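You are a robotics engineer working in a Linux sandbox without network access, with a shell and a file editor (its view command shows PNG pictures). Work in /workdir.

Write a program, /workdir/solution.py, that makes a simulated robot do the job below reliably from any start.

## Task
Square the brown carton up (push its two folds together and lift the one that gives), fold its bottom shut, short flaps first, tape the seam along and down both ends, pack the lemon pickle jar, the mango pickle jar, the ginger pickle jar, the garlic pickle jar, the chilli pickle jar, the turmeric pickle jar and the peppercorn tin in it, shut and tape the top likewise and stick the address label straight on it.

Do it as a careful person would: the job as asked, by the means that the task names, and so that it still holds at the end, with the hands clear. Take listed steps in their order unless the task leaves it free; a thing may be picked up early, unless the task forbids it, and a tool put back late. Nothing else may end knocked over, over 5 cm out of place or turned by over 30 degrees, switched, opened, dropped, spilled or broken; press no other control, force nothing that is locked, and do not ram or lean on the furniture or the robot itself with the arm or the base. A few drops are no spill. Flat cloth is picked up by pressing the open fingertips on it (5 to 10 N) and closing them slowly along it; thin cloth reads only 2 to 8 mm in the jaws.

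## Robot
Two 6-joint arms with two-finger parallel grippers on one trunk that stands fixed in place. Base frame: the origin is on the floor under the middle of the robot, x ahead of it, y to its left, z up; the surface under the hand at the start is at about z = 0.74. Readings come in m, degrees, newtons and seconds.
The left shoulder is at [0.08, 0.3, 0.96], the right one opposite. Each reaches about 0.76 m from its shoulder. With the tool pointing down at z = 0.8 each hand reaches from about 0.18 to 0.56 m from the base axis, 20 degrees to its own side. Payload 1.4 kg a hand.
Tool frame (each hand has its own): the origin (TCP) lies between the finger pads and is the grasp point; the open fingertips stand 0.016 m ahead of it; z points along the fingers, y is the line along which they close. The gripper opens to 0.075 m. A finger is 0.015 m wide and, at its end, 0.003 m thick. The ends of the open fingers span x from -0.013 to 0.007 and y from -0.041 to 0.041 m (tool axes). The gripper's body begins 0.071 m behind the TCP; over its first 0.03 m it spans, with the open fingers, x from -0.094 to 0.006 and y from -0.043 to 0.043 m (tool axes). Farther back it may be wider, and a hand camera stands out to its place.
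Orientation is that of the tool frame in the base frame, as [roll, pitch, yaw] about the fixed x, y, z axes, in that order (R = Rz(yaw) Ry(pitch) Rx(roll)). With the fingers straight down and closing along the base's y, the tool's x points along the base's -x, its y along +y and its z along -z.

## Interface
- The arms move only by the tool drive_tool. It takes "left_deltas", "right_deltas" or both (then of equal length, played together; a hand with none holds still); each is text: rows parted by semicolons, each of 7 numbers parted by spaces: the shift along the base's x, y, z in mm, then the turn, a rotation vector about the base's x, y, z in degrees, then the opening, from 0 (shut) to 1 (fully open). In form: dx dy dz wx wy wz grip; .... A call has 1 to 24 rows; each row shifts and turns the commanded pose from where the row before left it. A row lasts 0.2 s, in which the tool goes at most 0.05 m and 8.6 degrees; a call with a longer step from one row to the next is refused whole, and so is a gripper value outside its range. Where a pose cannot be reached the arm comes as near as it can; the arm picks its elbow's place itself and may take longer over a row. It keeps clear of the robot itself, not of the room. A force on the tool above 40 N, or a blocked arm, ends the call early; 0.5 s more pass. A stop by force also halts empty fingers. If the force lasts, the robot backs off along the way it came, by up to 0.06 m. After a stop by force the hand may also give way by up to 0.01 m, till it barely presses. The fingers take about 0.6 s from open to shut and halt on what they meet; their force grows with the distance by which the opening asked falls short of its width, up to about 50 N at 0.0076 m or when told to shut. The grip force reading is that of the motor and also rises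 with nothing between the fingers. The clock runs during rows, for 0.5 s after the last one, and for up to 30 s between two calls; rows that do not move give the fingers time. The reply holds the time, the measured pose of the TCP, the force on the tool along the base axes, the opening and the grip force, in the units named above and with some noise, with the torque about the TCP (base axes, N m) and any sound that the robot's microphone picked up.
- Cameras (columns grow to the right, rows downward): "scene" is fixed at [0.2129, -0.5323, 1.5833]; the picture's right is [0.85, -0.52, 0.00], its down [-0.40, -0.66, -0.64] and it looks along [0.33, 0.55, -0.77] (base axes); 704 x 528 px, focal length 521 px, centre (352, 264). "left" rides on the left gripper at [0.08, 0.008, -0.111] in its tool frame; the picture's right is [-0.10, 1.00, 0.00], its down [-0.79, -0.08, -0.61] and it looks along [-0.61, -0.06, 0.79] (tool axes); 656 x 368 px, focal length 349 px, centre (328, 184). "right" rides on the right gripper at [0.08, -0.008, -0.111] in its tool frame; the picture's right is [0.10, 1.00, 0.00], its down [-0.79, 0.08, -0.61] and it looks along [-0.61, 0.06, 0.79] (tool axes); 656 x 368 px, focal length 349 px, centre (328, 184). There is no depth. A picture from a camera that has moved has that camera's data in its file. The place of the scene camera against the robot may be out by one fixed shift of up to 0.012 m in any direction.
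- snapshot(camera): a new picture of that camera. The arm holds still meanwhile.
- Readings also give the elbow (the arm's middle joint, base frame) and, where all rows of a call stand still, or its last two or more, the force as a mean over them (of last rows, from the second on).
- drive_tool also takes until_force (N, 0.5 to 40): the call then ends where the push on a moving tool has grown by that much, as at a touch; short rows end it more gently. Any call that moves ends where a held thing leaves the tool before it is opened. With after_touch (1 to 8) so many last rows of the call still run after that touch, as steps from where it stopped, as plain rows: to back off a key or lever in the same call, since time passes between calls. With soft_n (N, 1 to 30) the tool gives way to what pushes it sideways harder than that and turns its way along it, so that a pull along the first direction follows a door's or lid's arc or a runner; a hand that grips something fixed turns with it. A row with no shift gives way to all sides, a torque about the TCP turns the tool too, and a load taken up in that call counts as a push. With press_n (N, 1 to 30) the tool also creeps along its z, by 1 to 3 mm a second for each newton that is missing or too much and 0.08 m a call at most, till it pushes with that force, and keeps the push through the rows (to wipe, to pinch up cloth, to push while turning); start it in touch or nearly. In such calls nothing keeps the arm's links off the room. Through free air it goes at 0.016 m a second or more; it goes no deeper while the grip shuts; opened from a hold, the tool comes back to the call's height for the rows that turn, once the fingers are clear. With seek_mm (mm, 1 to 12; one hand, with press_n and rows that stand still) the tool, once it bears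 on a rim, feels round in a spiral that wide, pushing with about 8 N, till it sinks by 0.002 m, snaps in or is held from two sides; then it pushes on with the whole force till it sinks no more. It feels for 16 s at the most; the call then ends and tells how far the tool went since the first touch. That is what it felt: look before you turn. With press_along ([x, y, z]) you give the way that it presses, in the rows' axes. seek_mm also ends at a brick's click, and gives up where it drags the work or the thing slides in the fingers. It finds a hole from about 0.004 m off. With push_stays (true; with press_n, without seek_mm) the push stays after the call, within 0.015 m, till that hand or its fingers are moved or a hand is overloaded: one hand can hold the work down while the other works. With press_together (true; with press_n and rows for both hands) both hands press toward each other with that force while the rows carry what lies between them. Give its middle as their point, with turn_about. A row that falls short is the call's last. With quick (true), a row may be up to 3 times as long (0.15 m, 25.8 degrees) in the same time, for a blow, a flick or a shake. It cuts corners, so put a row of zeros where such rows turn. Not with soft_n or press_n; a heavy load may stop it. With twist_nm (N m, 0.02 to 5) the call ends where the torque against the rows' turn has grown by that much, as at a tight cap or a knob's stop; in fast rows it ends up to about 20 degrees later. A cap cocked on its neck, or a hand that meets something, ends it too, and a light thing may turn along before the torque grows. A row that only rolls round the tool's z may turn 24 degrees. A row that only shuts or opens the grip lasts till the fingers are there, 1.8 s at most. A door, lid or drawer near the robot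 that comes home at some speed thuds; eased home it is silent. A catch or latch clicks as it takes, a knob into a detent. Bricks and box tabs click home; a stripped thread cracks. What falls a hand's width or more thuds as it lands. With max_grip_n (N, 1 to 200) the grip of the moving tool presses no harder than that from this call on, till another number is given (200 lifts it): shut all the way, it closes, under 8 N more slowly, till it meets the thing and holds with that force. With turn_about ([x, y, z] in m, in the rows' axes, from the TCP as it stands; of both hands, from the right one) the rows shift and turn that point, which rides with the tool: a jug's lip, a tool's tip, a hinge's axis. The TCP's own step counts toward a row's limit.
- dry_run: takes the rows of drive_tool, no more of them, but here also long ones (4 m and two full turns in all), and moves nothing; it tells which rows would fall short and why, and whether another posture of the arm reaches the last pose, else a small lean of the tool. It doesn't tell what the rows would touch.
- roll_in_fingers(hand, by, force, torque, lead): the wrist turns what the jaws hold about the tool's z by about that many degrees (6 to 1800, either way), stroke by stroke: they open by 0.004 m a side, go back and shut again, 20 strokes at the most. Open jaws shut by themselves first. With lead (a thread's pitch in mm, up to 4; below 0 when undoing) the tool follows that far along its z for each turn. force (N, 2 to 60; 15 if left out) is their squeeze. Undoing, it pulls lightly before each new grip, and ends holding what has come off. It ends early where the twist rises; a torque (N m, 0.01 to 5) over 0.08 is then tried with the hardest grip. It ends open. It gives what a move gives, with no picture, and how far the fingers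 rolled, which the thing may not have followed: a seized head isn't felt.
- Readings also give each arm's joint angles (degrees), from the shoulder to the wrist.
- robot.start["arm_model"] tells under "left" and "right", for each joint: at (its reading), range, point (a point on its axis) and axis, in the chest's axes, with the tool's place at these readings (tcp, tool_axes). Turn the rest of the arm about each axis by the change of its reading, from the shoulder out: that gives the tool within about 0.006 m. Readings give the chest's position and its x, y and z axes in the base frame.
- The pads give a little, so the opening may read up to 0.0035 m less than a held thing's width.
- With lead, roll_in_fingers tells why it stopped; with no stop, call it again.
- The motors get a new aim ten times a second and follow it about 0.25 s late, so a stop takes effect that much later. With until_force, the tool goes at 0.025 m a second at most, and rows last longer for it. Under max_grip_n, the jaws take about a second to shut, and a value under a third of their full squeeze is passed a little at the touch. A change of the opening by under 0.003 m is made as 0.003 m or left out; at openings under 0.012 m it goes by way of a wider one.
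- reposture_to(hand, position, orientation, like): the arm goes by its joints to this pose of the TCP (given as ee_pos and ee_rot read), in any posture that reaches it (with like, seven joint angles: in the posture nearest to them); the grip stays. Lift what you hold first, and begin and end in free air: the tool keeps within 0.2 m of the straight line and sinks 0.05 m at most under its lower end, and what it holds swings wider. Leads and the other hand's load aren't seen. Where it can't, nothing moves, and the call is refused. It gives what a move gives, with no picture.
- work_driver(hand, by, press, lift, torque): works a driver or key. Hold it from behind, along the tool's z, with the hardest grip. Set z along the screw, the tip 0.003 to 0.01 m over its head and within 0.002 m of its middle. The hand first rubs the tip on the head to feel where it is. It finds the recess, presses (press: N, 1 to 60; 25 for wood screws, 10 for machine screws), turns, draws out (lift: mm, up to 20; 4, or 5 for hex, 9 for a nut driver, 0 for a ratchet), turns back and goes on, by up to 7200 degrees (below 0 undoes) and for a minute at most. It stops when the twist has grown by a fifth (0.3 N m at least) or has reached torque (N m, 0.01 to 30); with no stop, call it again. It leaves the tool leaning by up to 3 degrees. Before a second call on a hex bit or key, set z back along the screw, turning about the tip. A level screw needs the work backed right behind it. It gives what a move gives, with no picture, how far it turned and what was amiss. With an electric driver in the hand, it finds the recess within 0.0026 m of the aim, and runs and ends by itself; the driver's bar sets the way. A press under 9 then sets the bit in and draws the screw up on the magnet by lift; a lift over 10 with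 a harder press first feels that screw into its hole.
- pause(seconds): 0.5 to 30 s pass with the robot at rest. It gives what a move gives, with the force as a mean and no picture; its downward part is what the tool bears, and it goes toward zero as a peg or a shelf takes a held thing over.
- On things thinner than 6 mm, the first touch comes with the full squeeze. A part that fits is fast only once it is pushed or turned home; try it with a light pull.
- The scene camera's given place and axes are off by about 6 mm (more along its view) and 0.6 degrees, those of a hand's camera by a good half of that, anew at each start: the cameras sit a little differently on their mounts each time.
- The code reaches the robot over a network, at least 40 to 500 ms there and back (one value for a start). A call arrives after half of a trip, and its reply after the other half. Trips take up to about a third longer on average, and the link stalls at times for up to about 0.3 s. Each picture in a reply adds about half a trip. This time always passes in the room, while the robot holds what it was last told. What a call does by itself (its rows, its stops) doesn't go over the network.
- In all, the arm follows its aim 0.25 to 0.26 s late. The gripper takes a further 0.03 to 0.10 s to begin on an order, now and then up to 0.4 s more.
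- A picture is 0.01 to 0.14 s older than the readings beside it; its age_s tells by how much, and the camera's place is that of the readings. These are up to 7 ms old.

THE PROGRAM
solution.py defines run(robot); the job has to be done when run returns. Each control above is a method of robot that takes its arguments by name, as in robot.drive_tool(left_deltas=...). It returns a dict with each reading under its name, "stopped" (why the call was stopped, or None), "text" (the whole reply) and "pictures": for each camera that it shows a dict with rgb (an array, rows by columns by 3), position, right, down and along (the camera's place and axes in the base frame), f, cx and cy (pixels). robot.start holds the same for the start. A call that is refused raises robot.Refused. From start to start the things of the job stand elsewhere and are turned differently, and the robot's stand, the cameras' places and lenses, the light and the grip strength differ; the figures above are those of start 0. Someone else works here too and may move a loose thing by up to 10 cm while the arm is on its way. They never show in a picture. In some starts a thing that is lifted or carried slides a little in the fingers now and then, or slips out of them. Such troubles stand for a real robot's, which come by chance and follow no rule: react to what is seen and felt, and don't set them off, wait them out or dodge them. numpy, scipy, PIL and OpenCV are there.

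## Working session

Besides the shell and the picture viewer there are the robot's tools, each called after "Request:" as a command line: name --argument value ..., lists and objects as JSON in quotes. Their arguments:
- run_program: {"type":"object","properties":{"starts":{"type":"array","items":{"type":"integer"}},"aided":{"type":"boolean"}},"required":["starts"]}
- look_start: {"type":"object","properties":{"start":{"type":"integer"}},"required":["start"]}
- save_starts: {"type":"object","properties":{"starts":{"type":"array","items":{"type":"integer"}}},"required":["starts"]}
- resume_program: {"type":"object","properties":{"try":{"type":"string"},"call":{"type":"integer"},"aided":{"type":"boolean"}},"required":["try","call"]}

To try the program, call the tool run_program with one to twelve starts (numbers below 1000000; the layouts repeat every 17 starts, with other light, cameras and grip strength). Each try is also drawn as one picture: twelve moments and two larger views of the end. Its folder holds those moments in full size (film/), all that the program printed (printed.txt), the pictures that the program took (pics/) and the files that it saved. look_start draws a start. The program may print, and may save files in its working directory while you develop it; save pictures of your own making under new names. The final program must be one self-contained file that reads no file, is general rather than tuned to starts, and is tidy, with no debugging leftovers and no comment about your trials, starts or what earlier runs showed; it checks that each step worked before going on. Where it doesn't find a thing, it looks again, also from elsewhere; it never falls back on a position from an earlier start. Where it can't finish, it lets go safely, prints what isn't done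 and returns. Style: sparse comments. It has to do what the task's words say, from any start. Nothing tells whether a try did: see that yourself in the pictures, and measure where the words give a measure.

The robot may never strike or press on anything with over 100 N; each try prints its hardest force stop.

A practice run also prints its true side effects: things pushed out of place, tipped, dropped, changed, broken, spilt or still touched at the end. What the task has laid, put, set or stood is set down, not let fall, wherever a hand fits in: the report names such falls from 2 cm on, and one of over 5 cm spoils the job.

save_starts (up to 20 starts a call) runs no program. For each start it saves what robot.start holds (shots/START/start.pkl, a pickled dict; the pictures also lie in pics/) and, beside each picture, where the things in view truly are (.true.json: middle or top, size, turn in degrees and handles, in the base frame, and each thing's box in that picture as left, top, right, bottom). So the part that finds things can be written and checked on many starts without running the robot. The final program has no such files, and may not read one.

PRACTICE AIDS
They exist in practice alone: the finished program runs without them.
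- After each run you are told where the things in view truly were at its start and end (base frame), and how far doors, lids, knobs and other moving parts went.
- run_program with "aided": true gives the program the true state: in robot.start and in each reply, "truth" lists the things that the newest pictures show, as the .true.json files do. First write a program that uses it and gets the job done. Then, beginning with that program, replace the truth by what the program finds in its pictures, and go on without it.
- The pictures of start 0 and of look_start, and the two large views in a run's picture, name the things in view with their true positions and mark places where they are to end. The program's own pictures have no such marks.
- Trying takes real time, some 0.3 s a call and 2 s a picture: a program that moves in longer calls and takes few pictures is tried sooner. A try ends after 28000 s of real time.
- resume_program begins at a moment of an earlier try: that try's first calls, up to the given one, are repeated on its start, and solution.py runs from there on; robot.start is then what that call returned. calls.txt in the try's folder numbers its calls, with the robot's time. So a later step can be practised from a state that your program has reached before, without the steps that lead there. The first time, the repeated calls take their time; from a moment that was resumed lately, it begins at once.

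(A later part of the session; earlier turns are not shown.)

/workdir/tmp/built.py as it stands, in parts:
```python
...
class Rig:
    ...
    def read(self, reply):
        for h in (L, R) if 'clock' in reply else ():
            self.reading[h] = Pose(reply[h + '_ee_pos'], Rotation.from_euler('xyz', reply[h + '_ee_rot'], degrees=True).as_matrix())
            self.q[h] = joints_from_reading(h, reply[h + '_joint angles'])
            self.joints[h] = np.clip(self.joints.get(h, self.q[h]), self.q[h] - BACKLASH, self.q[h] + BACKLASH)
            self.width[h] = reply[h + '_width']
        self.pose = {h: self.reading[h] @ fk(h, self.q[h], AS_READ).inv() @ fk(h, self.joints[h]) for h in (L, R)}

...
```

```bash
cd /workdir; sed -n 255,458p dev/job.py
```

```text
                self.watch(before.folded(40))
            elif self.carton.near(before.place, 0.015, 5) and angle >= 12:
                self.go(hands(angle, off=0.032))
                arc(angle, angle, 8)
                break
            elif self.carton.near(before.place, 0.015, 5) and heights and buckle(heights.pop(0)):
                angle = 45
                break
        else:
            raise Trouble('the flat carton does not give')
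        for end, force in ((60, 8), (80, 5)):
            if end > angle:
                arc(angle, end, force)
                angle = end
        arc(angle, 102, 3, [R], weight=12)
        self.go({L: [self.aim[L].shifted(self.carton.frame.r @ v) for v in (vec(0.03, 0, 0.12), vec(0.12, 0.03, 0.22))]})
        arc(102, 134, 0, [R], 15, weight=12)
        arc(134, 100, 0, [R], lift=0.008)
        self.go({R: self.aim[R].shifted(self.carton.frame.r @ vec(-0.1, 0, 0.04))})
        self.carton = self.carton.folded(85)
        self.watch(self.carton, self.carton.folded(45))
        if not 72 < self.carton.angles[0] < 108:
            raise Trouble('the carton does not stay square')

    def stand_up(self):
        """The left hand takes the upper near flap and stands the tube on its far end."""
        if self.carton.stance == LYING:
            goal, angle = Carton(BOTTOM_UP, BOTTOM_WORK), math.radians(self.carton.angles[0])
            tube = self.carton.frame @ level(-2 * HALF_W * math.cos(angle), 0, HALF_W * (2 * math.sin(angle) - 1), -90)
            path = max((tipping(tube, goal.frame.shifted(vec(0.02, 0.003, 0)), skew) for skew in (48, 40, 56, 32, 64)), key=lambda path: min(ease_of(L, path), 1))
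            self.travel({L: path[0]}, grip={L: 0.8})
            self.go({L: path[1]}, speed=0.1, rest=1)
            self.go({L: path[2]}, grip={L: 0}, speed=0.03)
            self.pinch(L)
            self.guesses.append(goal)
            self.go({L: path[3:-2]}, speed=0.12, turn=25, rest=1)
            self.go({L: path[-2:]}, speed=0.08, turn=25, rest=1)
            self.jaws(L, 0.4)
            self.go({L: [path[-1].shifted(-0.06 * path[-1].r[:, 2]), path[-1].shifted(0.05 * Z - 0.08 * path[-1].r[:, 2])]}, speed=0.12)
            self.carton = goal
            self.watch()
        if self.carton.stance != BOTTOM_UP:
            raise Trouble('the carton has not come to stand')
        self.shift(BOTTOM_WORK)

    def shift(self, place, within=0.011, turned=4):
        """The left hand slides the carton by a flap that stands up, till it stands well enough."""
        aim = np.array(place, float)
        for k in range(4):
            if self.carton.near(place, within + 0.003 * k, turned + k):
                return
            box, goal = self.carton.frame, self.carton.moved(place)
            if self.carton.angles[0] < 45:
                hold = box @ tip_pose(vec(HALF_L - 0.002, 0, FLAP - 0.04), tool_axes(-Z, Y))
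                edge = flap_frame(box, X, self.carton.angles[0]) @ vec(0, FLAP, 0)
                path = [Pose(edge + 0.036 * Z, hold.r), Pose(edge - 0.005 * Z, hold.r), hold.shifted(0.006 * Z)]
            else:
                path = [self.pinching(-Y, self.carton.angle_of(-Y), back) for back in (0.06, 0)]
            self.travel({L: path[0]}, grip={L: 0.8})
            self.go({L: path[1:]}, speed=0.1)
            self.pinch(L)
            self.guesses.append(goal)
            self.settle(L, goal.moved(aim).frame @ box.inv() @ path[-1].shifted((self.pose[L].p - path[-1].p) * Z), speed=0.08)
            self.go({L: self.pose[L].shifted(0.005 * Z)}, grip={L: 0.5}, rest=1)
            self.go({L: self.aim[L].shifted(-0.06 * self.aim[L].r[:, 2])})
            self.carton = goal
            self.watch()
            aim += 0.6 * np.clip(place - self.carton.place, (-0.02, -0.02, -8), (0.02, 0.02, 8))
        if not self.carton.near(place, within + 0.014, turned + 5):
            raise Trouble('the carton does not come to its place')

    def on_flap(self, hand, flap, angle, reach=0.066, off=0.004, force=0.0, tip=TIP):
        """The command that sets a fingertip on a flap, given as its wall's normal, a place along it and the tool's axes."""
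        out, along, axes = flap
        frame = flap_frame(self.carton.frame, out, angle)
        pose = eased(hand, tip_pose(frame @ vec(along, reach, off), axes, tip), 12, tip)
        return loaded(hand, pose, -force * unit(frame.r[:, 2] + 0.5 * Z * abs(out[1])))

    def start_short(self, out):
        """Starts a short flap by the right wrist; pushed from upright, it would shear the open tube."""
        def holding(angle, back=0.0, force=0.0):
            pinch = tip_pose((0.053 + back) * Y - 0.005 * out, tool_axes(-0.64 * out - Y, out))
            return loaded(R, eased(R, flap_frame(self.carton.frame, out, angle) @ pinch, 6), -force * Z)

        start = self.carton.angle_of(out)
        self.travel({R: holding(start, 0.055)}, grip={R: 0.7})
        self.go({R: holding(start)}, speed=0.1, rest=1)
        self.pinch(R)
        self.go({R: [holding(angle, force=3) for angle in np.linspace(start, 52, 5)]}, turn=25, rest=3)
        self.go({R: holding(30)}, turn=25)
        self.go({R: holding(28)}, grip={R: 0.3}, rest=1)
        self.go({R: holding(28, 0.055)}, speed=0.12)
        self.carton = self.carton.with_flap(out, 25)
        self.report('pressed')

    def fold_short(self):
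        """Bends both short flaps far into the empty carton, so that they stay about level."""
        def at(h, angle, reach, off=0.005):
            axes = down(self.carton.place[2] + 90 + 90 * SIDE[h], np.interp(angle, (60, 110, 163), (30, 26, 13)))
            return self.on_flap(h, (X * SIDE[h], 0, axes), angle, reach, off, np.clip(0.05 * angle - 1, 0, 6))

        if min(self.carton.angles[:2]) >= 65:
            return
        for out in ENDS:
            if self.carton.angle_of(out) < 18:
                self.start_short(out)
        self.watch(self.carton)
        start = min(*self.carton.angles[:2], 50) - 5
        steps = [step for step in ((40, 0.066), (65, 0.066), (90, 0.06), (110, 0.06), (135, 0.054), (163, 0.05)) if step[0] > start]
        self.travel({h: at(h, start, 0.09, 0.032) for h in (L, R)}, grip={L: 0, R: 0})
        self.go({h: [at(h, start, 0.066, 0.016)] + [at(h, *step) for step in steps] for h in (L, R)}, speed=0.1, rest=4)
        self.go({h: [at(h, *step) for step in steps[-2:-6:-1]] + [at(h, 45, 0.075, 0.025)] for h in (L, R)}, speed=0.15)
        self.carton = self.carton.folded(90, 90, *self.carton.angles[2:])
        self.watch(self.carton)
        if min(self.carton.angles[:2]) < 65:
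            raise Trouble('a short flap stands up again')

    def pinching(self, out, angle, back=0.0, force=0.0):
        """The left tool's command that holds a long flap by its near end, with the carton pressed down against the crease's stiffness."""
        box, along = self.carton.frame, -out[1] * X
        pinch = tip_pose((0.083 + back) * along + 0.042 * Y, tool_axes(-0.42 * Y - 0.91 * along, along))
        return loaded(L, eased(L, flap_frame(box, out, angle) @ pinch, 6), -force * Z, box @ vec(0.06, 0, 0))

    def roll_in(self, out):
        """Turns a long flap inward by the wrist; a push from the side would only shove the carton away."""
        start = self.carton.angle_of(out)
        self.travel({L: self.pinching(out, start, 0.06)}, grip={L: 0.7})
        self.go({L: self.pinching(out, start)}, speed=0.1, rest=1)
        self.pinch(L)
        self.go({L: [self.pinching(out, angle, force=6 - angle / 60) for angle in np.linspace(start, 72, 7)]}, turn=25, rest=1)
        if self.tip(L)[2] > self.carton.frame.p[2] + 0.038:
            self.go({L: [self.pinching(out, angle, force=4) for angle in (55, 40, 30)]}, turn=25)
            raise Trouble('a long flap does not turn in')
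        self.carton = self.carton.with_flap(out, 70)

    def crease(self, out):
        """The right fingertips take a long flap over from the left hand and press it flat, so that it comes only half way up again."""
        flap = out, 0.02 * out[1], down(self.carton.place[2] - 78, 20)
        self.travel({R: self.on_flap(R, flap, 70, 0.062, 0.06)}, grip={R: 0})
        self.go({R: [self.on_flap(R, flap, 70, 0.062, 0.02), self.on_flap(R, flap, 72, 0.062, force=6)]}, speed=0.08)
        self.go({L: self.pinching(out, 71)}, grip={L: 0.15})
        self.go({L: self.pinching(out, 71, 0.055)}, speed=0.1)
        self.go({R: [self.on_flap(R, flap, 80, 0.06, force=8), self.on_flap(R, flap, 92, 0.058, force=10)]}, speed=0.06, rest=4)
        self.go({R: [self.on_flap(R, flap, 58, 0.062, force=1), self.on_flap(R, flap, 40, off=0.01), self.on_flap(R, flap, 40, 0.08, 0.06)]}, speed=0.1)
        self.carton = self.carton.with_flap(out, 48)

    def fold_long(self):
        for out in (-Y, Y):
            if self.carton.angle_of(out) < 38:
                self.roll_in(out)
                self.crease(out)
                self.watch(self.carton)
            self.shift(TAPING[self.carton.stance], 0.026, 10)
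        if min(self.carton.angles[2:]) < 32 or min(self.carton.angles[:2]) < 25:
            raise Trouble('the flaps do not stay folded')

    def fold_top(self):
        """The goods keep the short flaps from being creased, so the right jaws hold both down till a long flap lies on them."""
        self.shift(TOP_WORK)
        seam, pad = self.carton.place[2], vec(-0.003, -0.0385, 0.016)
        near, far = (X, -0.012, down(seam + 180, 62)), (-X, -0.04, down(seam - 90, 12))
        first, second = np.minimum(self.carton.angles[:2], 5)
        self.travel({L: self.on_flap(L, near, first, 0.06, 0.03), R: self.on_flap(R, far, second, 0.11, 0.03, tip=pad)}, grip={L: 0, R: 1})
        self.go({L: self.on_flap(L, near, first, 0.06, 0.01), R: self.on_flap(R, far, second, 0.062, 0.02, tip=pad)}, speed=0.1)
        bias = np.zeros(3)
        for a, b in ((20, 12), (45, 30), (75, 50), (101, 70), (101, 78), (101, 80)):
            self.go({L: self.on_flap(L, near, a, 0.06 - 0.0001 * a, force=4), R: self.on_flap(R, far, b, 0.069, force=4, tip=pad).shifted(bias)}, speed=0.08)
            bias += 0.6 * (self.on_flap(R, far, b, 0.069, tip=pad).p - self.pose[R].p) * vec(1, 1, 0)
        self.go({R: [self.on_flap(R, far, 93, 0.069, force=4, tip=pad).shifted(0.7 * bias),
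                     self.on_flap(R, far, 100, 0.069, force=10, tip=pad).shifted(0.5 * bias)]}, speed=0.08, rest=1)
        self.go({L: [self.on_flap(L, near, 80, 0.05, 0.01), self.on_flap(L, near, 60, 0.04, 0.04)]}, speed=0.1)
        self.report('pressed')
        self.carton = self.carton.folded(90, 90, *self.carton.angles[2:])
        self.guesses.append(self.carton)
        self.roll_in(-Y)
        self.go({R: self.pose[R].shifted(0.08 * Z - 0.02 * self.pose[R].r[:, 2])}, speed=0.12)
        self.crease(-Y)
        self.fold_long()

    def stand_on_end(self):
        """A finger pad of each hand pinches the long walls at one upper corner and lifts it till the carton stands on its other end."""
        box, goal = self.carton.frame, self.carton.moved(TURNING).frame
        axes, pads = {L: (112, 60, 270), R: (-84, 60, 90)}, {L: vec(-0.003, 0.0375, 0.016), R: vec(-0.003, -0.0375, 0.016)}
        bias = {h: 0.008 * Z for h in axes}

        def hands(t, x, z, off=0.0, push=12.0):
            at, poses = box.toward(goal, t), {}
            for h, (toward, lean, spin) in axes.items():
                point = at @ vec(x, -SIDE[h] * (HALF_W + off), z)
                pose = eased(h, tip_pose(point, hand_axes(bearing(at.r[:, 0]) + toward, lean, spin), pads[h]), 8, pads[h])
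                poses[h] = loaded(h, pose, SIDE[h] * push * at.r[:, 1], point).shifted(bias[h])
            return poses

        self.travel(hands(0, 0.072, -0.034, 0.03, 0), grip={L: 1, R: 1})
        for h in axes:
            miss = box @ vec(0.072, 0, -0.034) - self.pose[h] @ pads[h]
            bias[h] = bias[h] + 0.7 * box.r @ (box.r.T @ miss * vec(1, 0, 1))
        self.go(hands(0, 0.072, -0.034, push=0), speed=0.08)
        self.go(hands(0, 0.072, -0.034), speed=0.08)
        self.guesses.append(Carton(ON_END, TURNING))
        for step in ((0.2, 0.07, -0.005), (0.6, 0.04, 0.035), (1, 0, 0.072), (1, -0.015, 0.04), (1, -0.022, 0.005)):
            self.go(hands(*step), speed=0.08)
        self.go(hands(1, -0.022, 0.008, 0.03, 0), speed=0.08)
        rim = sum(self.pose[h] @ pads[h] for h in axes) / 2 + (WALL - 0.034) * goal.r[:, 0]
```

```bash
cd /workdir; cat dev/motion.py dev/gun.py; cat dev/devtools.py
```

```text
from kin import *
from shape import *
import collections
import contextlib
import re
import itertools


class Trouble(Exception):
    pass


Row = collections.namedtuple('Row', 'aim sent lead grip')


def deltas(rows):
    steps = [(*(b.sent.p - a.sent.p) * 1000, *np.degrees(rlog(b.sent.r @ a.sent.r.T)), b.grip) for a, b in zip(rows, rows[1:])]
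    return ';'.join(' '.join('%.4f' % value for value in step) for step in steps)


class Rig:
    """Both arms: readings, the commanded poses and motion along paths."""

    def __init__(self, robot):
        self.robot = robot
        self.reading, self.q, self.joints, self.width = {}, {}, {}, {}
        self.read(robot.start)
        self.aim, self.sent = dict(self.reading), dict(self.reading)
        self.grip = {h: min(1.0, self.width[h] / 0.0745) for h in (L, R)}
        self.lead = {h: np.zeros(6) for h in (L, R)}
        self.held, self.astray, self.heard = {}, set(), ''

    def read(self, reply):
        for h in (L, R) if 'clock' in reply else ():
            self.reading[h] = Pose(reply[h + '_ee_pos'], Rotation.from_euler('xyz', reply[h + '_ee_rot'], degrees=True).as_matrix())
            self.q[h] = joints_from_reading(h, reply[h + '_joint angles'])
            self.joints[h] = np.clip(self.joints.get(h, self.q[h]), self.q[h] - BACKLASH, self.q[h] + BACKLASH)
            self.width[h] = reply[h + '_width']
        self.pose = {h: self.reading[h] @ fk(h, self.q[h], AS_READ).inv() @ fk(h, self.joints[h]) for h in (L, R)}

    def call(self, name, **args):
        reply = getattr(self.robot, name)(**args)
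        self.read(reply)
        self.heard += str(reply.get('heard', ''))
        return reply

    def recalibrate(self, errors):
        ERROR.update(errors)
        self.aim = {h: fk(h, ik(h, self.sent[h], AS_READ)[0] - self.lead[h]) for h in (L, R)}
        self.read({})

    def tip(self, hand):
        return self.pose[hand] @ TIP

    def rows(self, hand, path):
        """For each (pose, grip) of a path the command, which leads each joint by its friction."""
        rows = [Row(self.aim[hand], self.sent[hand], self.lead[hand], self.grip[hand])]
        before = ik(hand, self.aim[hand])[0]
        for pose, grip in path:
            q, margin = ik(hand, pose)
            if margin < -5:
                raise Trouble('the %s hand cannot reach %s' % (hand, np.round(pose.p, 2)))
            q = np.clip(q, Q_LOW, Q_HIGH)
            lead = np.clip(rows[-1].lead + 1.5 * (q - before), -friction(q), friction(q))
            last, to, before = rows[-1].sent, fk(hand, q + lead, AS_READ), q
            rows.append(Row(pose, last.toward(to, 1 / max(1, np.linalg.norm(to.p - last.p) / 0.0495, angle_between(to.r, last.r) / 8.5)), lead, grip))
        return rows

    def play(self, paths, rest=0, **options):
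        """Plays lists of (pose, grip), one entry a row."""
        n, done = max(len(path) for path in paths.values()) + rest, 0
        while done < n:
            rows = {h: self.rows(h, [path[min(i, len(path) - 1)] for i in range(done, min(done + 24, n))]) for h, path in paths.items()}
            reply = self.call('drive_tool', **options, **{h + '_deltas': deltas(rows[h]) for h in rows})
            short = re.findall(r'(left|right) hand out of reach.*?row (\d+):.*?short by ([\d.]+) m and ([\d.]+) deg', reply['text'])
            count = int(short[0][1]) if short else min(24, n - done)
            far = [h for h, _, metres, degrees in short if float(metres) > 0.02 or float(degrees) > 12]
            for h in rows:
                end = Row(self.pose[h], self.reading[h], np.zeros(6), rows[h][1].grip) if reply['stopped'] or h in far else rows[h][count]
                self.aim[h], self.sent[h], self.lead[h], self.grip[h] = end
            self.astray |= {h for h, *_ in short}
            if reply['stopped'] or far:
                raise Trouble(reply['stopped'] or 'a hand falls short of its aim')
            done += count

    def place(self, hand, pose):
        """Goes to a pose given outright, which also brings the commanded pose back in step."""
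        q = ik(hand, pose)[0]
        to = fk(hand, q, AS_READ)
        self.call('reposture_to', hand=hand, position=to.p.tolist(), like=[float(v) for v in reading_from_joints(hand, q)],
                  orientation=Rotation.from_matrix(to.r).as_euler('xyz', degrees=True).tolist())
        self.aim[hand], self.sent[hand], self.lead[hand] = pose, to, np.zeros(6)
        self.astray.discard(hand)

    def go(self, targets, speed=0.2, turn=38.0, grip=None, rest=0):
        """Straight moves through each hand's list of poses, in step with one another."""
        targets = {h: [eased(h, p, 4) for p in ([t] if isinstance(t, Pose) else t)] for h, t in targets.items()}
        paths, at = {h: [] for h in targets}, self.aim
        for k in range(max(len(t) for t in targets.values())):
            to = {h: t[min(k, len(t) - 1)] for h, t in targets.items()}
            seconds = max(max(np.linalg.norm(to[h].p - at[h].p) / speed, angle_between(to[h].r, at[h].r) / turn) for h in to)
            n = max(1, math.ceil(seconds / 0.2 - 1e-6))
            for h in to:
                paths[h] += [(at[h].toward(to[h], (i + 1) / n), (grip or {}).get(h, self.grip[h])) for i in range(n)]
            at = to
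        self.play(paths, rest)

    def swing(self, targets, grip=None, rest=0, speed=0.22):
        """Moves through each hand's list of poses with the joints turning evenly."""
        paths = {}
        for h, poses in targets.items():
            q, paths[h] = ik(h, self.aim[h])[0], []
            for pose in [poses] if isinstance(poses, Pose) else poses:
                to = ik(h, eased(h, pose, 4))[0]
                fine = [fk(h, q + (to - q) * t) for t in np.linspace(0, 1, 13)]
                seconds = 12 * max(max(np.linalg.norm(a.p - b.p) / speed, angle_between(a.r, b.r) / 40.0) for a, b in zip(fine, fine[1:]))
                n = max(1, math.ceil(seconds / 0.2), math.ceil(np.abs(to - q).max() / 12))
                paths[h] += [(fk(h, q + (to - q) * (i + 1) / n), (grip or {}).get(h, self.grip[h])) for i in range(n)]
                q = to
        self.play(paths, rest)

    def body(self, hand, pose=None):
        pose = pose or self.aim[hand]
        return np.vstack([moved(pose, self.held.get(hand, NO_BALLS)), all_balls(hand, pose, 0.075 * self.grip[hand])])

    def travel(self, targets, grip=None, rest=0):
        """Takes the hands to these poses by clear ways, together where they cannot meet."""
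        targets = {h: eased(h, goal, 4) for h, goal in targets.items()}
        for h in self.astray & set(targets):
            with contextlib.suppress(self.robot.Refused):
                self.place(h, eased(h, self.aim[h], 4))
        while targets:
            paths, swept = {}, {h: self.body(h) for h in (L, R)}
            for h, goal in targets.items():
                opening = 0.075 * max(self.grip[h], (grip or {}).get(h, 0))
                path = route(h, self.aim[h], goal, self.obstacles(), swept[OTHER[h]], opening, self.held.get(h, NO_BALLS))
                if path:
                    paths[h], qs = path, [ik(h, pose)[0] for pose in [self.aim[h]] + path]
                    swept[h] = np.vstack([self.body(h, fk(h, a + (b - a) * t))[-26:] for a, b in zip(qs, qs[1:]) for t in np.linspace(0, 1, 4)])
            if not paths:
                raise Trouble('there is no clear way for the %s hand' % ' or the '.join(targets))
            self.swing(paths, grip, rest)
            targets = {h: goal for h, goal in targets.items() if h not in paths}

    def jaws(self, hand, grip, force=200):
        self.play({hand: [(self.aim[hand], grip)]}, max_grip_n=force)

    def settle(self, hand, pose, tries=2, speed=0.1):
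        """Goes to the pose and makes up for what the soft joints leave; returns the offset that this took."""
        bias = np.zeros(3)
        for k in range(tries + 1):
            self.go({hand: pose.shifted(bias)}, speed=speed)
            miss = pose.p - self.pose[hand].p
            if k == tries or np.linalg.norm(miss) < 0.002:
                return bias
            bias = bias + 0.85 * miss
from box import *

# The tape gun's frame lies in the middle of its handle, x toward the roller, z along the reel's axle.
ROLLER, REEL, REEL_R = vec(0.237, -0.046, 0), vec(0.128, 0.025, 0.027), 0.0375
REEL_RIM = np.array([REEL + REEL_R * heading(a) for a in range(0, 360, 20)])
GUN_BALLS = np.array([(x, 0, 0, 0.022) for x in (-0.05, -0.015, 0.015, 0.05)] + [(*(REEL + 0.028 * heading(a))[:2], 0, 0.032) for a in range(0, 360, 60)]
                     + [(0.2, -0.015, 0, 0.03), (0.234, -0.033, 0.014, 0.016), (0.234, -0.033, -0.014, 0.016)])


def handle_grip(along, slant, camera, deep):
    return Pose((along, 0, -deep), tool_axes(rot(Y, -slant) @ -Z, camera))


# The tool in the gun's frame: to turn the gun on the table, to take it for taping, and as it then sits.
TURN_GRIP, TAPE_GRIP, HOLD = handle_grip(0.015, 0, -X, 0.008), handle_grip(0.05, 20, X, 0.008), handle_grip(0.05, 20, X, 0.003)


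def gun_by_reel(x, y, yaw):
    return level(x, y, TABLE + 0.029, yaw) @ Pose(-REEL * vec(1, 1, 0))


def gun_solids(gun):
    """The red parts of the gun."""
    return [gun @ corners((-0.06, 0.065), (-0.011, 0.011), (-0.017, 0.017)), gun @ REEL_RIM]


def held_solids(gun):
    """The handle and the roll of tape, which the right camera sees of the gun in the jaws."""
    roll = [REEL * vec(1, 1, 0) + 0.06 * heading(a) + z * Z for a in range(0, 360, 10) for z in (-0.024, 0.024)]
    return [gun @ corners((-0.06, 0.059), (-0.011, 0.011), (-0.017, 0.017)), gun @ np.array(roll)]


def gun_block(gun):
    return gun @ Pose((0.095, 0.01, 0)), vec(0.16, 0.07, 0.03)


def gun_at(point, travel, tilt):
    """The upright gun with its roller at a point, tilted forward along its travel."""
    r = rot(Z, travel) @ rot(Y, -tilt) @ np.column_stack([-Z, -X, Y])
    return Pose(point - r @ ROLLER, r)


def gun_command(gun, force=(0, 0, 0)):
    """The right tool's command that carries the gun at this pose, its roller pushing with the force."""
    q = ik(R, gun @ HOLD)[0]
    torque = jacobian(R, q, gun @ vec(0.115, 0.015, 0))[:3].T @ vec(0, 0, 4.0) + jacobian(R, q, gun @ ROLLER)[:3].T @ np.asarray(force, float)
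    return fk(R, q + np.degrees(torque / STIFFNESS))
import pickle, os, time, sys, traceback
import numpy as np
from job import *
import kin
np.set_printoptions(precision=3, suppress=True, linewidth=200)

class Spy:
    def __init__(self, robot, n=0):
        self._r = robot; self.last = None; self.n = n; self.start = robot.start; self.Refused = robot.Refused; self.truth = {}; self.when = {}
        self.log = open('log.pkl', 'ab'); self.clock = robot.start.get('clock', 0); self.pic = 0
        self._t(robot.start)
    def _t(self, r):
        self.seen = {t['name']: t for t in r.get('truth', [])}
        self.truth.update(self.seen); self.when.update({n: self.n for n in self.seen}); self.clock = r.get('clock', self.clock)
    def __getattr__(self, name):
        def f(**a):
            r = getattr(self._r, name)(**a)
            self.n += 1
            self._t(r); self.last = r if "clock" in r else getattr(self, "last", None)
            rr = {k: v for k, v in r.items() if k != 'pictures'}
            pickle.dump((self.n, name, a, rr), self.log); self.log.flush()
            extra = {k: v for k, v in r.items() if 'reach' in k or k == 'heard' and v.replace('rip', '').strip(', ')}
            if extra: note('  [%d] %s' % (self.n, str(extra)[:200]))
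            return r
        return f
    def fresh(self, back=3): return {n: t for n, t in self.truth.items() if self.when[n] > self.n - back}

def note(*a):
    with open('notes.txt', 'a') as f: print(*a, file=f)

_PIV = {'front bottom': (0, -0.078, -0.048), 'back bottom': (0, 0.078, -0.048), 'left bottom': (0.108, 0, -0.044), 'right bottom': (-0.108, 0, -0.044),
        'front top': (0, -0.078, 0.048), 'back top': (0, 0.078, 0.048), 'left top': (0.108, 0, 0.044), 'right top': (-0.108, 0, 0.044)}

def true_box(seen):
    ab = [(p, seen['brown carton %s flap' % k]['pivot']) for k, p in _PIV.items() if 'brown carton %s flap' % k in seen]
    if len(ab) < 3: return None
    a, b = map(np.array, zip(*ab))
    r = Rotation.align_vectors(b - b.mean(0), a - a.mean(0))[0].as_matrix()
    return Pose(b.mean(0) - r @ a.mean(0), r)

def true_carton(seen, stance):
    """place and angles in the program's terms"""
    if stance == LYING:
        w = [t['now'] if 'back' not in n else 180 - t['now'] for n, t in seen.items() if 'wall' in n and 'now' in t][:1]; c = seen.get('brown carton')
        return np.r_[c['centre'][:2], c['yaw'] + 180, w] if c and w else None
    f = true_box(seen)
    if f is None: return None
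    end = 'bottom' if stance == BOTTOM_UP else 'top'; rim = f @ vec(0, 0, -0.048 if end == 'bottom' else 0.048)
    u = f.r[:, 2] if stance == ON_END else f.r[:, 0] * np.sign(f.r[:, 0] @ heading(130))
    fr = Carton(stance, (*rim[:2], bearing(u))).frame; ang = []
    for out in ENDS + SIDES:
        c = [t['now'] for n, t in seen.items() if end + ' flap' in n and np.linalg.norm(fr @ (out * vec(.108, .078, 0)) - t['pivot']) < 0.04]
        ang.append(c[0] if c else np.nan)
    return np.r_[rim[:2], bearing(u), ang]

def mm(v): return np.round(np.asarray(v) * 1000).astype(int).tolist()

TRACE, CAMS = [], ["scene"]

class Dev(Job):
    looks, edge = True, 0.48
    def shoot(self, name):
        view = super().shoot(name); view.n = self.robot.n; return view
    def state(self):
        return {k: v for k, v in self.__dict__.items() if k not in ('robot', 'undo')}
    def keep(self, tag):
        pickle.dump((self.robot.n, self.state(), dict(kin.ERROR)), open('state_%s.pkl' % tag, 'wb'))
    def play(self, paths, *a, **k):
        try: return super().play(paths, *a, **k)
        finally:
            F = self.robot.last; line = ['#%d' % self.robot.n] + ['%s tip%s miss%s F%s w%.0f' % (h[0], mm(self.tip(h)), mm(self.aim[h] @ TIP - self.tip(h)), mm(vec(*F[h + '_wrist_force']) / 1000), self.width[h] * 1e3) for h in paths]
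            if TRACE and getattr(self, 'step', None) in TRACE:
                for c in CAMS: self.shoot(c)
                T = self.robot.fresh(len(CAMS)); t = true_carton(T, self.carton.stance); c = T.get('brown carton')
                if t is not None: line.append('| moved %s %.0f %s tilt %s' % (mm(t[:2] - self.carton.place[:2]), t[2] - self.carton.place[2], np.round(t[3:]), c and c['tilt']))
            with open('moves.txt', 'a') as f: print(*line, file=f)
    def fit_carton(self, views, guesses):
        pickle.dump(([v.n for v in views], [v.pose for v in views], [np.packbits(v.usable > .5) for v in views], [(g.stance, g.place, g.angles) for g in guesses], self.casts, self.jars, self.gun, self.robot.fresh(len(views) + 6 * (len(views) > 6))), open('fits.pkl', 'ab'))
        self.nviews = len(views); return super().fit_carton(views, guesses)
    def report(self, what, *a):
        s = self.robot; T = s.fresh(); out = ''
        if what == 'carton':
            v, share, stance = a; t = true_carton(s.fresh(self.nviews + 6 * (self.nviews > 6)), stance)
            out = '%s %s %s share %.2f' % (stance, mm(v[:2]), np.round(v[2:]), share) + ('' if t is None else ' ERR %s %.1f true %s' % (mm(v[:2] - t[:2]), v[2] - t[2], np.round(t[3:])))
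        elif what == 'gun':
            g = gun_by_reel(*a[0]); t = s.truth.get('red tape gun'); out = '%s %.0f share %.2f' % (mm(g.p[:2]), a[0][2], a[1]) + (' ERR %s %.1f' % (mm((g.p - t['handles'][0])[:2]), a[0][2] - t['yaw']) if t else '')
        elif what == 'label':
            t = s.truth.get('address label'); out = '%s %.0f share %.2f' % (mm(a[0][:2]), a[0][2], a[1]) + (' ERR %s %.1f' % (mm(a[0][:2] - t['centre'][:2]), a[0][2] - t['yaw'] - 90) if t else '')
        elif what == 'lid':
            name, seen, top, lean = a; t = s.truth.get(name); out = '%s lean %d' % (name[:6], lean) + (' was %s now %s' % (mm((top - t['centre'])[:2]), None if seen is None else mm((seen - t['centre'])[:2])) if t else ' seen %s' % (seen is not None))
        elif what == 'lying':
            t = s.truth.get(a[0]); out = '%s merit %.0f at %s lid %.0f' % (a[0][:6], a[1], mm(a[2].p[:2]), bearing(a[2].r[:, 2])) + (' ERR %s %.0f tilt %s' % (mm((a[2].p - t['centre'])[:2]), wrap(bearing(a[2].r[:, 2]) - t['yaw'] - 90, 180), t['tilt']) if t else '')
        elif what == 'roll': out = '%s %s' % (mm(a[:2]), mm(a[2]))
        else:
            out = ' '.join(str(np.round(x, 4) if isinstance(x, (float, np.ndarray)) else x) for x in a)
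            if self.looks and what in ('arc', 'pressed', 'hold', 'gun up', 'view', 'label up', 'label down'):
                for c in {'gun up': (L, R), 'view': (L, 'scene'), 'label up': (R, 'scene'), 'label down': (R, 'scene')}.get(what, ('scene',)): self.shoot(c)
                T = s.fresh(); t = true_carton(T, self.carton.stance)
                if t is not None: out += ' moved %s %s' % (mm(t[:2] - self.carton.place[:2]), np.round(t[3:]))
                t = T.get('address label')
                if t and 'label' in what: out += ' label %s yaw %.0f tilt %s' % (mm(self.carton.frame.inv() @ vec(*t['centre'])), wrap(t['yaw'] - 90 - self.carton.place[2], 180), t['tilt'])
        note('#%d %s %s' % (s.n, what, out))

class Abort(BaseException): pass

def play(robot, last=99, first=0, source=None, troubles=0):
    try: return _play(robot, last, first, source, troubles)
    except Abort: print('ABORTED')

def _play(robot, last, first, source, troubles):
    count = [0]
    if source:
        n, d, err = pickle.load(open('/workdir/runs/%s/state_%d.pkl' % (source, first), 'rb'))
        g = Dev.__new__(Dev); g.__dict__.update(d); g.robot = Spy(robot, n); kin.ERROR.update(err)
    else: g = Dev(Spy(robot))
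    for k, (what, step) in list(enumerate(STEPS))[first:last + 1]:
        g.step = k; g.keep(k); note('== %d %s: call %d t %.0f' % (k, what, g.robot.n, g.robot.clock))
        def logged(job):
            try: step(job)
            except Exception as e:
                note('!! #%d %s %s' % (g.robot.n, str(e)[:200], [f.lineno for f in traceback.extract_tb(e.__traceback__) if 'job.py' in f.filename]))
                count[0] += 1
                for c in (L, R, 'scene'): job.shoot(c)
                if count[0] > troubles: raise Abort
                raise
        if not g.attempt(logged): print('GAVE UP at', what); return g
    g.keep(k + 1); note('== end: call %d t %.0f' % (g.robot.n, g.robot.clock)); print('done to', what)
    return g

def revive(robot, source, state, n=0):
    _, d, err = pickle.load(open('/workdir/runs/%s/state_%s.pkl' % (source, state), 'rb'))
    g = Dev.__new__(Dev); g.__dict__.update(d); g.robot = Spy(robot, n); kin.ERROR.update(err); g.read(robot.start)
    for h in (L, R): g.place(h, g.pose[h]); g.grip[h] = min(1, g.width[h] / 0.0745)
    return g
```

```bash
cd /workdir; for s in 2 3 4 6 7 14; do echo "=== $s"; awk '/== 10 /,/== 11 /' runs/104_start$s/notes.txt | cut -c1-130 | head -24; done
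```

```text
=== 2
== 10 tape the top: call 499 t 739
#503 gun [373, -532] 45 share 0.91 ERR [3, -1] 1.2
#507 handle 0.0218
#511 seat 0.0436 22.4
#515 hold [ 0.397 -0.008  0.844] moved [0, 0] [90. 90. 90. 90.]
#516 roll [-170, -40] [-159, 11, -49]
#517 roll [-160, -50] [-152, 6, -59]
#518 roll [-150, -50] [-142, 3, -53]
#519 roll [-140, -50] [-133, 3, -51]
#520 roll [-130, -50] [-122, 3, -51]
#521 roll [-120, -50] [-113, 1, -52]
#522 roll [-110, -50] [-112, -1, -49]
#523 roll [-100, -50] [-112, -2, -49]
#524 roll [-112, -35] [-105, -11, -29]
#525 roll [-105, -15] [-105, -7, -13]
#526 roll [-105, -7] [-106, -2, -6]
#527 roll [-105, 1] [-106, 0, 0]
#528 roll [-105, 9] [-85, 4, 13]
#529 roll [-77, 10] [-73, 3, 11]
#530 roll [-50, 7] [-61, -2, 8]
#532 view  moved [0, 0] [90. 90. 90. 90.]
#536 roll [-10, 7] [-18, -2, 6]
#537 roll [30, 7] [23, 4, 4]
#538 roll [65, 7] [56, 5, 3]
=== 3
== 10 tape the top: call 547 t 839
#551 gun [364, -470] 53 share 0.90 ERR [1, 0] 0.4
#555 handle 0.0218
#559 seat 0.0436 21.95
#563 hold [ 0.398 -0.019  0.842] moved [6, -2] [90. 90. 90. 90.]
#564 roll [-170, -40] [-158, 9, -48]
#565 roll [-160, -50] [-146, 7, -61]
#566 roll [-150, -50] [-139, 3, -52]
#567 roll [-140, -50] [-129, 3, -53]
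#568 roll [-130, -50] [-121, 2, -51]
#569 roll [-120, -50] [-115, 0, -50]
#570 roll [-110, -50] [-114, -1, -49]
#571 roll [-100, -50] [-114, -3, -48]
#572 roll [-114, -35] [-107, -12, -29]
#573 roll [-107, -15] [-108, -6, -14]
#574 roll [-107, -7] [-108, -3, -8]
#575 roll [-107, 1] [-107, 1, 4]
#576 roll [-107, 9] [-98, 1, 13]
#577 roll [-107, 17] [-68, 9, 15]
#578 roll [-68, 10] [-63, 0, 12]
#579 roll [-50, 8] [-59, -4, 9]
#581 view  moved [5, -2] [90. 90. 90. 90.]
#585 roll [-10, 8] [-16, 0, 6]
#586 roll [30, 8] [27, 4, 4]
=== 4
== 10 tape the top: call 501 t 907
#505 gun [368, -485] 52 share 0.91 ERR [3, 0] 0.6
#509 handle 0.0219
#512 seat 0.0418 11.12
#516 hold [ 0.391 -0.005  0.841] moved [3, -2] [90. 90. 90. 90.]
#517 roll [-170, -40] [-159, 10, -50]
#518 roll [-160, -50] [-147, 8, -64]
#519 roll [-150, -50] [-141, 1, -51]
#520 roll [-140, -50] [-130, 2, -51]
#521 roll [-130, -50] [-121, 2, -52]
#522 roll [-120, -50] [-116, 0, -51]
#523 roll [-110, -50] [-116, -2, -49]
#524 roll [-100, -50] [-117, -3, -48]
#525 roll [-117, -35] [-109, -12, -27]
#526 roll [-109, -15] [-109, -7, -13]
#527 roll [-139, -15] [-133, 6, -16]
!! #527 the tape does not catch on the carton [665, 614]
#545 carton upright [447, -51] [139.  90.  90.  50.  52.] share 0.92 ERR [-2, 3] 0.1 true [88. 88. 52. nan]
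#549 gun [360, -487] 53 share 0.89 ERR [3, 0] 0.6
#553 handle 0.0219
#556 seat 0.0397 16.25
#560 hold [ 0.391 -0.006  0.841] moved [3, -2] [90. 90. 90. 90.]
#561 roll [-170, -40] [-161, 11, -45]
#562 roll [-160, -50] [-152, 6, -56]
=== 6
== 10 tape the top: call 513 t 877
#517 gun [367, -469] 52 share 0.91 ERR [3, 2] 1.2
#521 handle 0.0217
#524 seat 0.0462 11.75
#528 hold [ 0.393 -0.02   0.841] moved [6, -3] [90. 90. 90. 90.]
#529 roll [-170, -40] [-161, 6, -44]
#530 roll [-160, -50] [-149, 6, -60]
#531 roll [-150, -50] [-141, 1, -54]
#532 roll [-140, -50] [-131, 2, -52]
#533 roll [-130, -50] [-121, 2, -51]
#534 roll [-120, -50] [-120, 0, -51]
#535 roll [-110, -50] [-120, -2, -48]
#536 roll [-100, -50] [-120, -4, -46]
#537 roll [-120, -35] [-111, -10, -28]
#538 roll [-111, -15] [-113, -7, -12]
#539 roll [-141, -15] [-136, 8, -19]
!! #539 the tape does not catch on the carton [665, 614]
#557 carton upright [449, -64] [139.  90.  90.  51.  54.] share 0.91 ERR [-3, 6] 0.4 true [88. 88. 52. nan]
#561 gun [361, -469] 53 share 0.90 ERR [3, 1] 1.6
#565 handle 0.0217
#568 seat 0.0508 9.05
!! #571 stopped in row 1 (left hand): the force on the tool passed its limit at 40 N (the readings are from after the stop); the c
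#589 carton upright [449, -64] [138.  90.  90.  52.  55.] share 0.92 ERR [-4, 5] -0.5 true [88. 88. 52. nan]
#593 gun [352, -474] 54 share 0.90 ERR [3, 1] 1.6
=== 7
== 10 tape the top: call 527 t 903
#531 gun [321, -484] 47 share 0.90 ERR [0, 2] -0.0
#534 handle 0.022
#538 seat 0.0456 16.4
#542 hold [ 0.399 -0.023  0.846] moved [3, -7] [90. 90. 90. 90.]
#543 roll [-170, -40] [-162, 9, -47]
#544 roll [-160, -50] [-150, 6, -59]
#545 roll [-150, -50] [-142, 3, -51]
#546 roll [-140, -50] [-133, 3, -52]
#547 roll [-130, -50] [-123, 2, -52]
#548 roll [-120, -50] [-118, 0, -51]
#549 roll [-110, -50] [-117, -2, -48]
#550 roll [-100, -50] [-117, -4, -48]
#551 roll [-117, -35] [-110, -9, -29]
#552 roll [-110, -15] [-110, -6, -15]
#553 roll [-140, -15] [-130, 9, -16]
!! #553 the tape does not catch on the carton [665, 614]
#571 carton upright [452, -68] [139.  90.  90.  49.  52.] share 0.93 ERR [-2, 7] -0.6 true [88. 88. 52. 52.]
#575 gun [315, -491] 48 share 0.90 ERR [1, 3] 0.3
#578 handle 0.022
#582 seat 0.0436 20.45
#586 hold [ 0.396 -0.022  0.845] moved [1, -7] [90. 90. 90. 90.]
#587 roll [-170, -40] [-159, 11, -51]
#588 roll [-160, -50] [-150, 6, -60]
=== 14
== 10 tape the top: call 615 t 1021
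#619 gun [368, -465] 53 share 0.87 ERR [2, 0] 0.9
#622 handle 0.0218
#625 seat 0.054 23.12
#629 hold [ 0.391 -0.013  0.847] moved [-2, 0] [90. 90. 90. 90.]
#630 roll [-170, -40] [-161, 9, -47]
#631 roll [-160, -50] [-152, 6, -59]
#632 roll [-150, -50] [-143, 3, -53]
#633 roll [-140, -50] [-133, 2, -52]
#634 roll [-130, -50] [-122, 2, -51]
#635 roll [-120, -50] [-113, 2, -51]
#636 roll [-110, -50] [-111, -2, -49]
#637 roll [-100, -50] [-111, -4, -48]
#638 roll [-90, -50] [-112, -5, -47]
#639 roll [-112, -35] [-103, -9, -30]
#640 roll [-103, -15] [-105, -5, -12]
#641 roll [-133, -15] [-128, 8, -18]
!! #641 the tape does not catch on the carton [665, 614]
#659 carton upright [443, -54] [138.  90.  90.  49.  54.] share 0.96 ERR [2, 3] 0.6 true [88. 88. 52. nan]
#663 gun [360, -468] 54 share 0.86 ERR [2, 1] 0.7
#667 handle 0.0218
#670 seat 0.051 11.0
#674 hold [ 0.389 -0.009  0.846] moved [-1, -2] [90. 90. 90. 90.]
#675 roll [-170, -40] [-162, 7, -47]
```

```bash
cd /workdir; cat tmp/w.py tmp/lg.py; cat > tmp/rips.py <<'E'
import sys, pickle, glob, re
def load(run):
    out={}
    f=open('/workdir/runs/%s/log.pkl'%run,'rb')
    while True:
        try: n,name,a,r=pickle.load(f)
        except EOFError: break
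        out[n]=(name,a,r)
    return out
for run in sys.argv[1:]:
    log=load(run); notes=open('/workdir/runs/%s/notes.txt'%run).read().splitlines()
    line=''
    for l in notes:
        m=re.match(r'#(\d+) roll \[(.*?)\] \[(.*?)\]',l)
        if m:
            n=int(m[1]); h=str(log[n][2].get('heard',''))
            z=[int(v) for v in m[3].split(',')]
            if z[0]<-60: line+=' (%d,%d)%s'%(z[0],z[2],'R' if 'rip' in h else '')
        elif 'hold' in l or l.startswith('!!'):
            if line: print(run,line); line=''
            if l.startswith('!!'): print('   ',l[:80])
    if line: print(run,line)
E
cd tmp; python rips.py 104_start{2,3,4,5,6,7,9,11,13,14,15}
```

```text
import sys,glob,time,json,pickle,os,re
sys.path.insert(0,'/workdir/dev');sys.path.insert(0,'/workdir/tmp')
from devtools import *
from PIL import Image,ImageDraw
from mont import mont
def log(run):
    out=[];f=open('/workdir/runs/%s/log.pkl'%run,'rb')
    while True:
        try: out.append(pickle.load(f))
        except EOFError: return out
def shot(path):
    path=path.replace('.png','');j=json.load(open(path+'.json'));j['rgb']=np.array(Image.open(path+'.png').convert('RGB'));return j
class Run:
    def __init__(s,run,state=None):
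        s.run=run; s.log=log(run); st=sorted(glob.glob('/workdir/runs/%s/state_*.pkl'%run),key=os.path.getmtime)
        n,s.d,s.err=pickle.load(open(st[-1],'rb')); s.err={h:np.r_[e,0][:10] for h,e in s.err.items()}; ERROR.update(s.err)
        fs=sorted((f for f in glob.glob('/workdir/runs/%s/pics/*.png'%run) if '/000_' not in f),key=lambda f:int(f.split('/')[-1].split('_')[0])); s.snaps={}; last=None
        ns=[e for e in s.log if e[1]=='snapshot']; fs=fs[len(fs)-len(ns):] if len(fs)>len(ns) else fs; k=0
        for n,name,a,r in s.log:
            if 'clock' in r: last=r
            if name=='snapshot': s.snaps[n]=(fs[k],a['camera'],last,r); k+=1
    def view(s,n):
        ERROR.update(s.err); f,h,last,r=s.snaps[n]; p=shot(f); Q={x:joints_from_reading(x,last[x+'_joint angles']) for x in (L,R)}
        c=View(h,p,Q.get(h),Q.get(h)); c.truth={t['name']:t for t in r.get('truth',[])}; c.rgb=p['rgb']; c.n=n; c.last=last
        if h!='scene': c.hide_fingers(last[h+'_width'])
        c.correct(ERROR.get(h),s.d['lenses'][h]); c.balance(s.d['casts'][h])
        for x in (L,R):
            if x!=h: c.hide(all_balls(x,fk(x,Q[x]),last[x+'_width']))
        return c
    def show(s,ns,cols=2,scale=0.7): mont([s.snaps[n][0] for n in ns],'/workdir/tmp/m.png',cols,scale)
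if __name__=='__main__':
    r=Run(sorted(os.path.basename(d) for d in glob.glob('/workdir/runs/%s'%sys.argv[1]))[-1]); ks=sorted(r.snaps)
    ns=[min(ks,key=lambda k:abs(k-int(a))) for a in sys.argv[4:]]; print(ns); r.show(ns,int(sys.argv[2]),float(sys.argv[3]))
import sys,pickle
from w import *
run=sys.argv[1]; want=[int(a) for a in sys.argv[2:]]
for n,name,a,r in log(run):
    if n in want:
        print('#',n,name,{k:(v if not isinstance(v,str) else v[:0]+'%d rows'%(v.count(';')+1)) for k,v in a.items()}); 
        print('   ',[l for l in r['text'].split('\n') if not re.match(r'(left|right|chest|clock)[_ :]',l) or 'joint' in l or 'elbow' in l])
104_start2  (-160,-50) (-150,-59) (-142,-54) (-131,-54) (-123,-52) (-116,-51) (-114,-50) (-114,-49) (-109,-31)R (-109,-16) (-109,-8)R (-110,1) (-107,10) (-86,19)R (-76,17) (-64,14)
104_start2  (-159,-49) (-152,-59) (-142,-53) (-133,-51) (-122,-51) (-113,-52) (-112,-49) (-112,-49) (-105,-29)R (-105,-13)R (-106,-6) (-106,0) (-85,13) (-73,11)R (-61,8)
    !! #122 the carton does not stand as it should [295]
104_start3  (-158,-50) (-150,-56) (-140,-54) (-131,-53) (-122,-51) (-114,-51) (-112,-50) (-112,-50) (-111,-49) (-107,-32)R (-106,-16) (-107,-8)R (-104,4) (-91,13)R (-69,15) (-63,12)R
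104_start3  (-158,-48) (-146,-61) (-139,-52) (-129,-53) (-121,-51) (-115,-50) (-114,-49) (-114,-48) (-107,-29)R (-108,-14)R (-108,-8) (-107,4) (-98,13)R (-68,15) (-63,12)R
104_start4  (-161,-49) (-151,-60) (-142,-55) (-131,-53) (-122,-53) (-113,-52) (-112,-51) (-112,-49) (-107,-28)R (-107,-16) (-107,-7)R (-105,5) (-84,15)R (-76,13)R
104_start4  (-159,-50) (-147,-64) (-141,-51) (-130,-51) (-121,-52) (-116,-51) (-116,-49) (-117,-48) (-109,-27) (-109,-13) (-133,-16)
    !! #527 the tape does not catch on the carton [665, 614]
104_start4  (-161,-45) (-152,-56) (-141,-56) (-133,-53) (-122,-52) (-114,-51) (-114,-49) (-114,-49) (-110,-27)R (-108,-16) (-109,-8)R (-110,0) (-102,11) (-79,17) (-76,13)R (-61,11)R
104_start5  (-163,-47) (-151,-57) (-142,-55) (-133,-53) (-122,-52) (-114,-51) (-113,-49) (-113,-50) (-109,-28)R (-108,-17) (-107,-8)R (-107,4) (-102,12) (-75,17) (-70,14)R (-62,11)
104_start5  (-162,-48) (-150,-61) (-143,-52) (-132,-52) (-123,-51) (-114,-51) (-114,-49) (-113,-49) (-107,-27)R (-107,-14) (-107,-8)R (-108,-1) (-101,12) (-76,18) (-73,15)R (-61,12)R
    !! #673 the controller broke the call off; the robot may have moved [699]
104_start6  (-161,-54) (-152,-59) (-143,-56) (-132,-54) (-123,-52) (-116,-51) (-115,-51) (-115,-49) (-110,-29)R (-110,-16) (-110,-7)R (-109,5) (-104,11) (-79,16) (-74,14)R (-61,11)
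104_start6  (-161,-44) (-149,-60) (-141,-54) (-131,-52) (-121,-51) (-120,-51) (-120,-48) (-120,-46) (-111,-28) (-113,-12) (-136,-19)
    !! #539 the tape does not catch on the carton [665, 614]
    !! #571 stopped in row 1 (left hand): the force on the tool passed its limit at 
104_start6  (-161,-43) (-149,-61) (-142,-52) (-133,-52) (-122,-51) (-119,-49) (-119,-48) (-119,-47) (-110,-27) (-110,-9) (-136,-18)
    !! #615 the tape does not catch on the carton [665, 614]
104_start6  (-160,-48) (-151,-59) (-143,-51) (-133,-52) (-122,-52) (-119,-50) (-120,-48) (-121,-47) (-111,-28) (-112,-12) (-137,-18)
    !! #659 the tape does not catch on the carton [665, 614]
104_start7  (-162,-48) (-153,-57) (-143,-54) (-133,-53) (-123,-52) (-115,-51) (-115,-50) (-114,-49) (-111,-31)R (-109,-19) (-109,-10)R (-106,5) (-89,13) (-76,11)R (-61,7)
104_start7  (-162,-47) (-150,-59) (-142,-51) (-133,-52) (-123,-52) (-118,-51) (-117,-48) (-117,-48) (-110,-29) (-110,-15) (-130,-16)
    !! #553 the tape does not catch on the carton [665, 614]
104_start7  (-159,-51) (-150,-60) (-141,-53) (-132,-53) (-121,-52) (-116,-50) (-115,-49) (-115,-49) (-108,-28)R (-108,-14)R (-109,-8) (-108,1) (-94,12) (-66,14) (-64,10)R
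104_start9  (-160,-50) (-149,-56) (-142,-53) (-130,-52) (-121,-52) (-118,-51) (-117,-50) (-116,-49) (-112,-32)R (-111,-18) (-111,-7)R (-108,6) (-90,15)R (-77,12)
104_start9  (-161,-45) (-149,-59) (-141,-52) (-131,-52) (-120,-51) (-117,-51) (-117,-48) (-116,-48) (-110,-29)R (-110,-13)R (-110,-8) (-110,-2) (-101,12) (-69,16) (-64,13)R
104_start11  (-160,-49) (-150,-58) (-142,-54) (-131,-52) (-122,-52) (-114,-51) (-114,-50) (-113,-49) (-109,-31)R (-108,-17) (-108,-9)R (-104,7) (-82,14)R (-76,12) (-61,8)
104_start11  (-159,-45) (-148,-56) (-141,-55) (-130,-53) (-120,-52) (-113,-51) (-113,-49) (-112,-49) (-108,-31)R (-106,-15)R (-107,-7) (-101,5) (-78,12) (-71,9)R
    !! #41 stopped in row 7 (left hand): the held thing left the tool; the commanded
    !! #125 stopped in row 3 (left hand): the force on the tool passed its limit at 
104_start13  (-160,-51) (-152,-57) (-143,-55) (-133,-54) (-123,-52) (-115,-52) (-114,-50) (-113,-50) (-109,-29)R (-109,-18)R (-109,-7) (-105,4) (-83,12)R (-76,9)R (-62,7)
    !! #525 stopped in row 8 (left hand): the held thing left the tool; the commande
104_start13  (-162,-44) (-152,-56) (-141,-57) (-132,-54) (-123,-51) (-115,-49) (-114,-49) (-114,-48) (-109,-29)R (-109,-16)R (-109,-8) (-108,5) (-101,12) (-71,16) (-66,13)R (-61,10)R
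104_start14  (-159,-51) (-151,-59) (-141,-54) (-131,-53) (-121,-52) (-114,-51) (-113,-51) (-112,-49) (-108,-29)R (-108,-14) (-108,-9)R (-105,5) (-93,14) (-69,18)R (-65,12)R
    !! #408 the ginger pickle jar does not reach the floor of the carton [504, 178]
104_start14  (-161,-47) (-152,-59) (-143,-53) (-133,-52) (-122,-51) (-113,-51) (-111,-49) (-111,-48) (-112,-47) (-103,-30) (-105,-12) (-128,-18)
    !! #641 the tape does not catch on the carton [665, 614]
104_start14  (-162,-47) (-150,-62) (-143,-51) (-132,-52) (-122,-51) (-113,-51) (-111,-49) (-112,-48) (-112,-47) (-104,-29) (-105,-12) (-129,-19)
    !! #686 the tape does not catch on the carton [665, 614]
104_start14  (-162,-42) (-151,-56) (-141,-56) (-132,-52) (-122,-51) (-112,-51) (-111,-49) (-111,-49) (-111,-48) (-104,-30) (-104,-15) (-128,-19)
    !! #731 the tape does not catch on the carton [665, 614]
104_start15  (-159,-51) (-150,-56) (-141,-54) (-131,-53) (-122,-52) (-114,-51) (-113,-50) (-113,-50) (-108,-31)R (-108,-19) (-108,-8)R (-84,8)R (-77,6)R (-62,3)
104_start15  (-160,-51) (-151,-56) (-141,-54) (-132,-53) (-122,-51) (-113,-51) (-113,-49) (-112,-48) (-108,-28)R (-106,-15)R (-106,-7) (-100,5) (-75,10)R (-70,8)R
```

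```bash
cd /workdir/tmp; python w.py 104_start14 3 0.8 642 643 644 687 688 689
```

```text
[642, 643, 644, 687, 688, 689]
```

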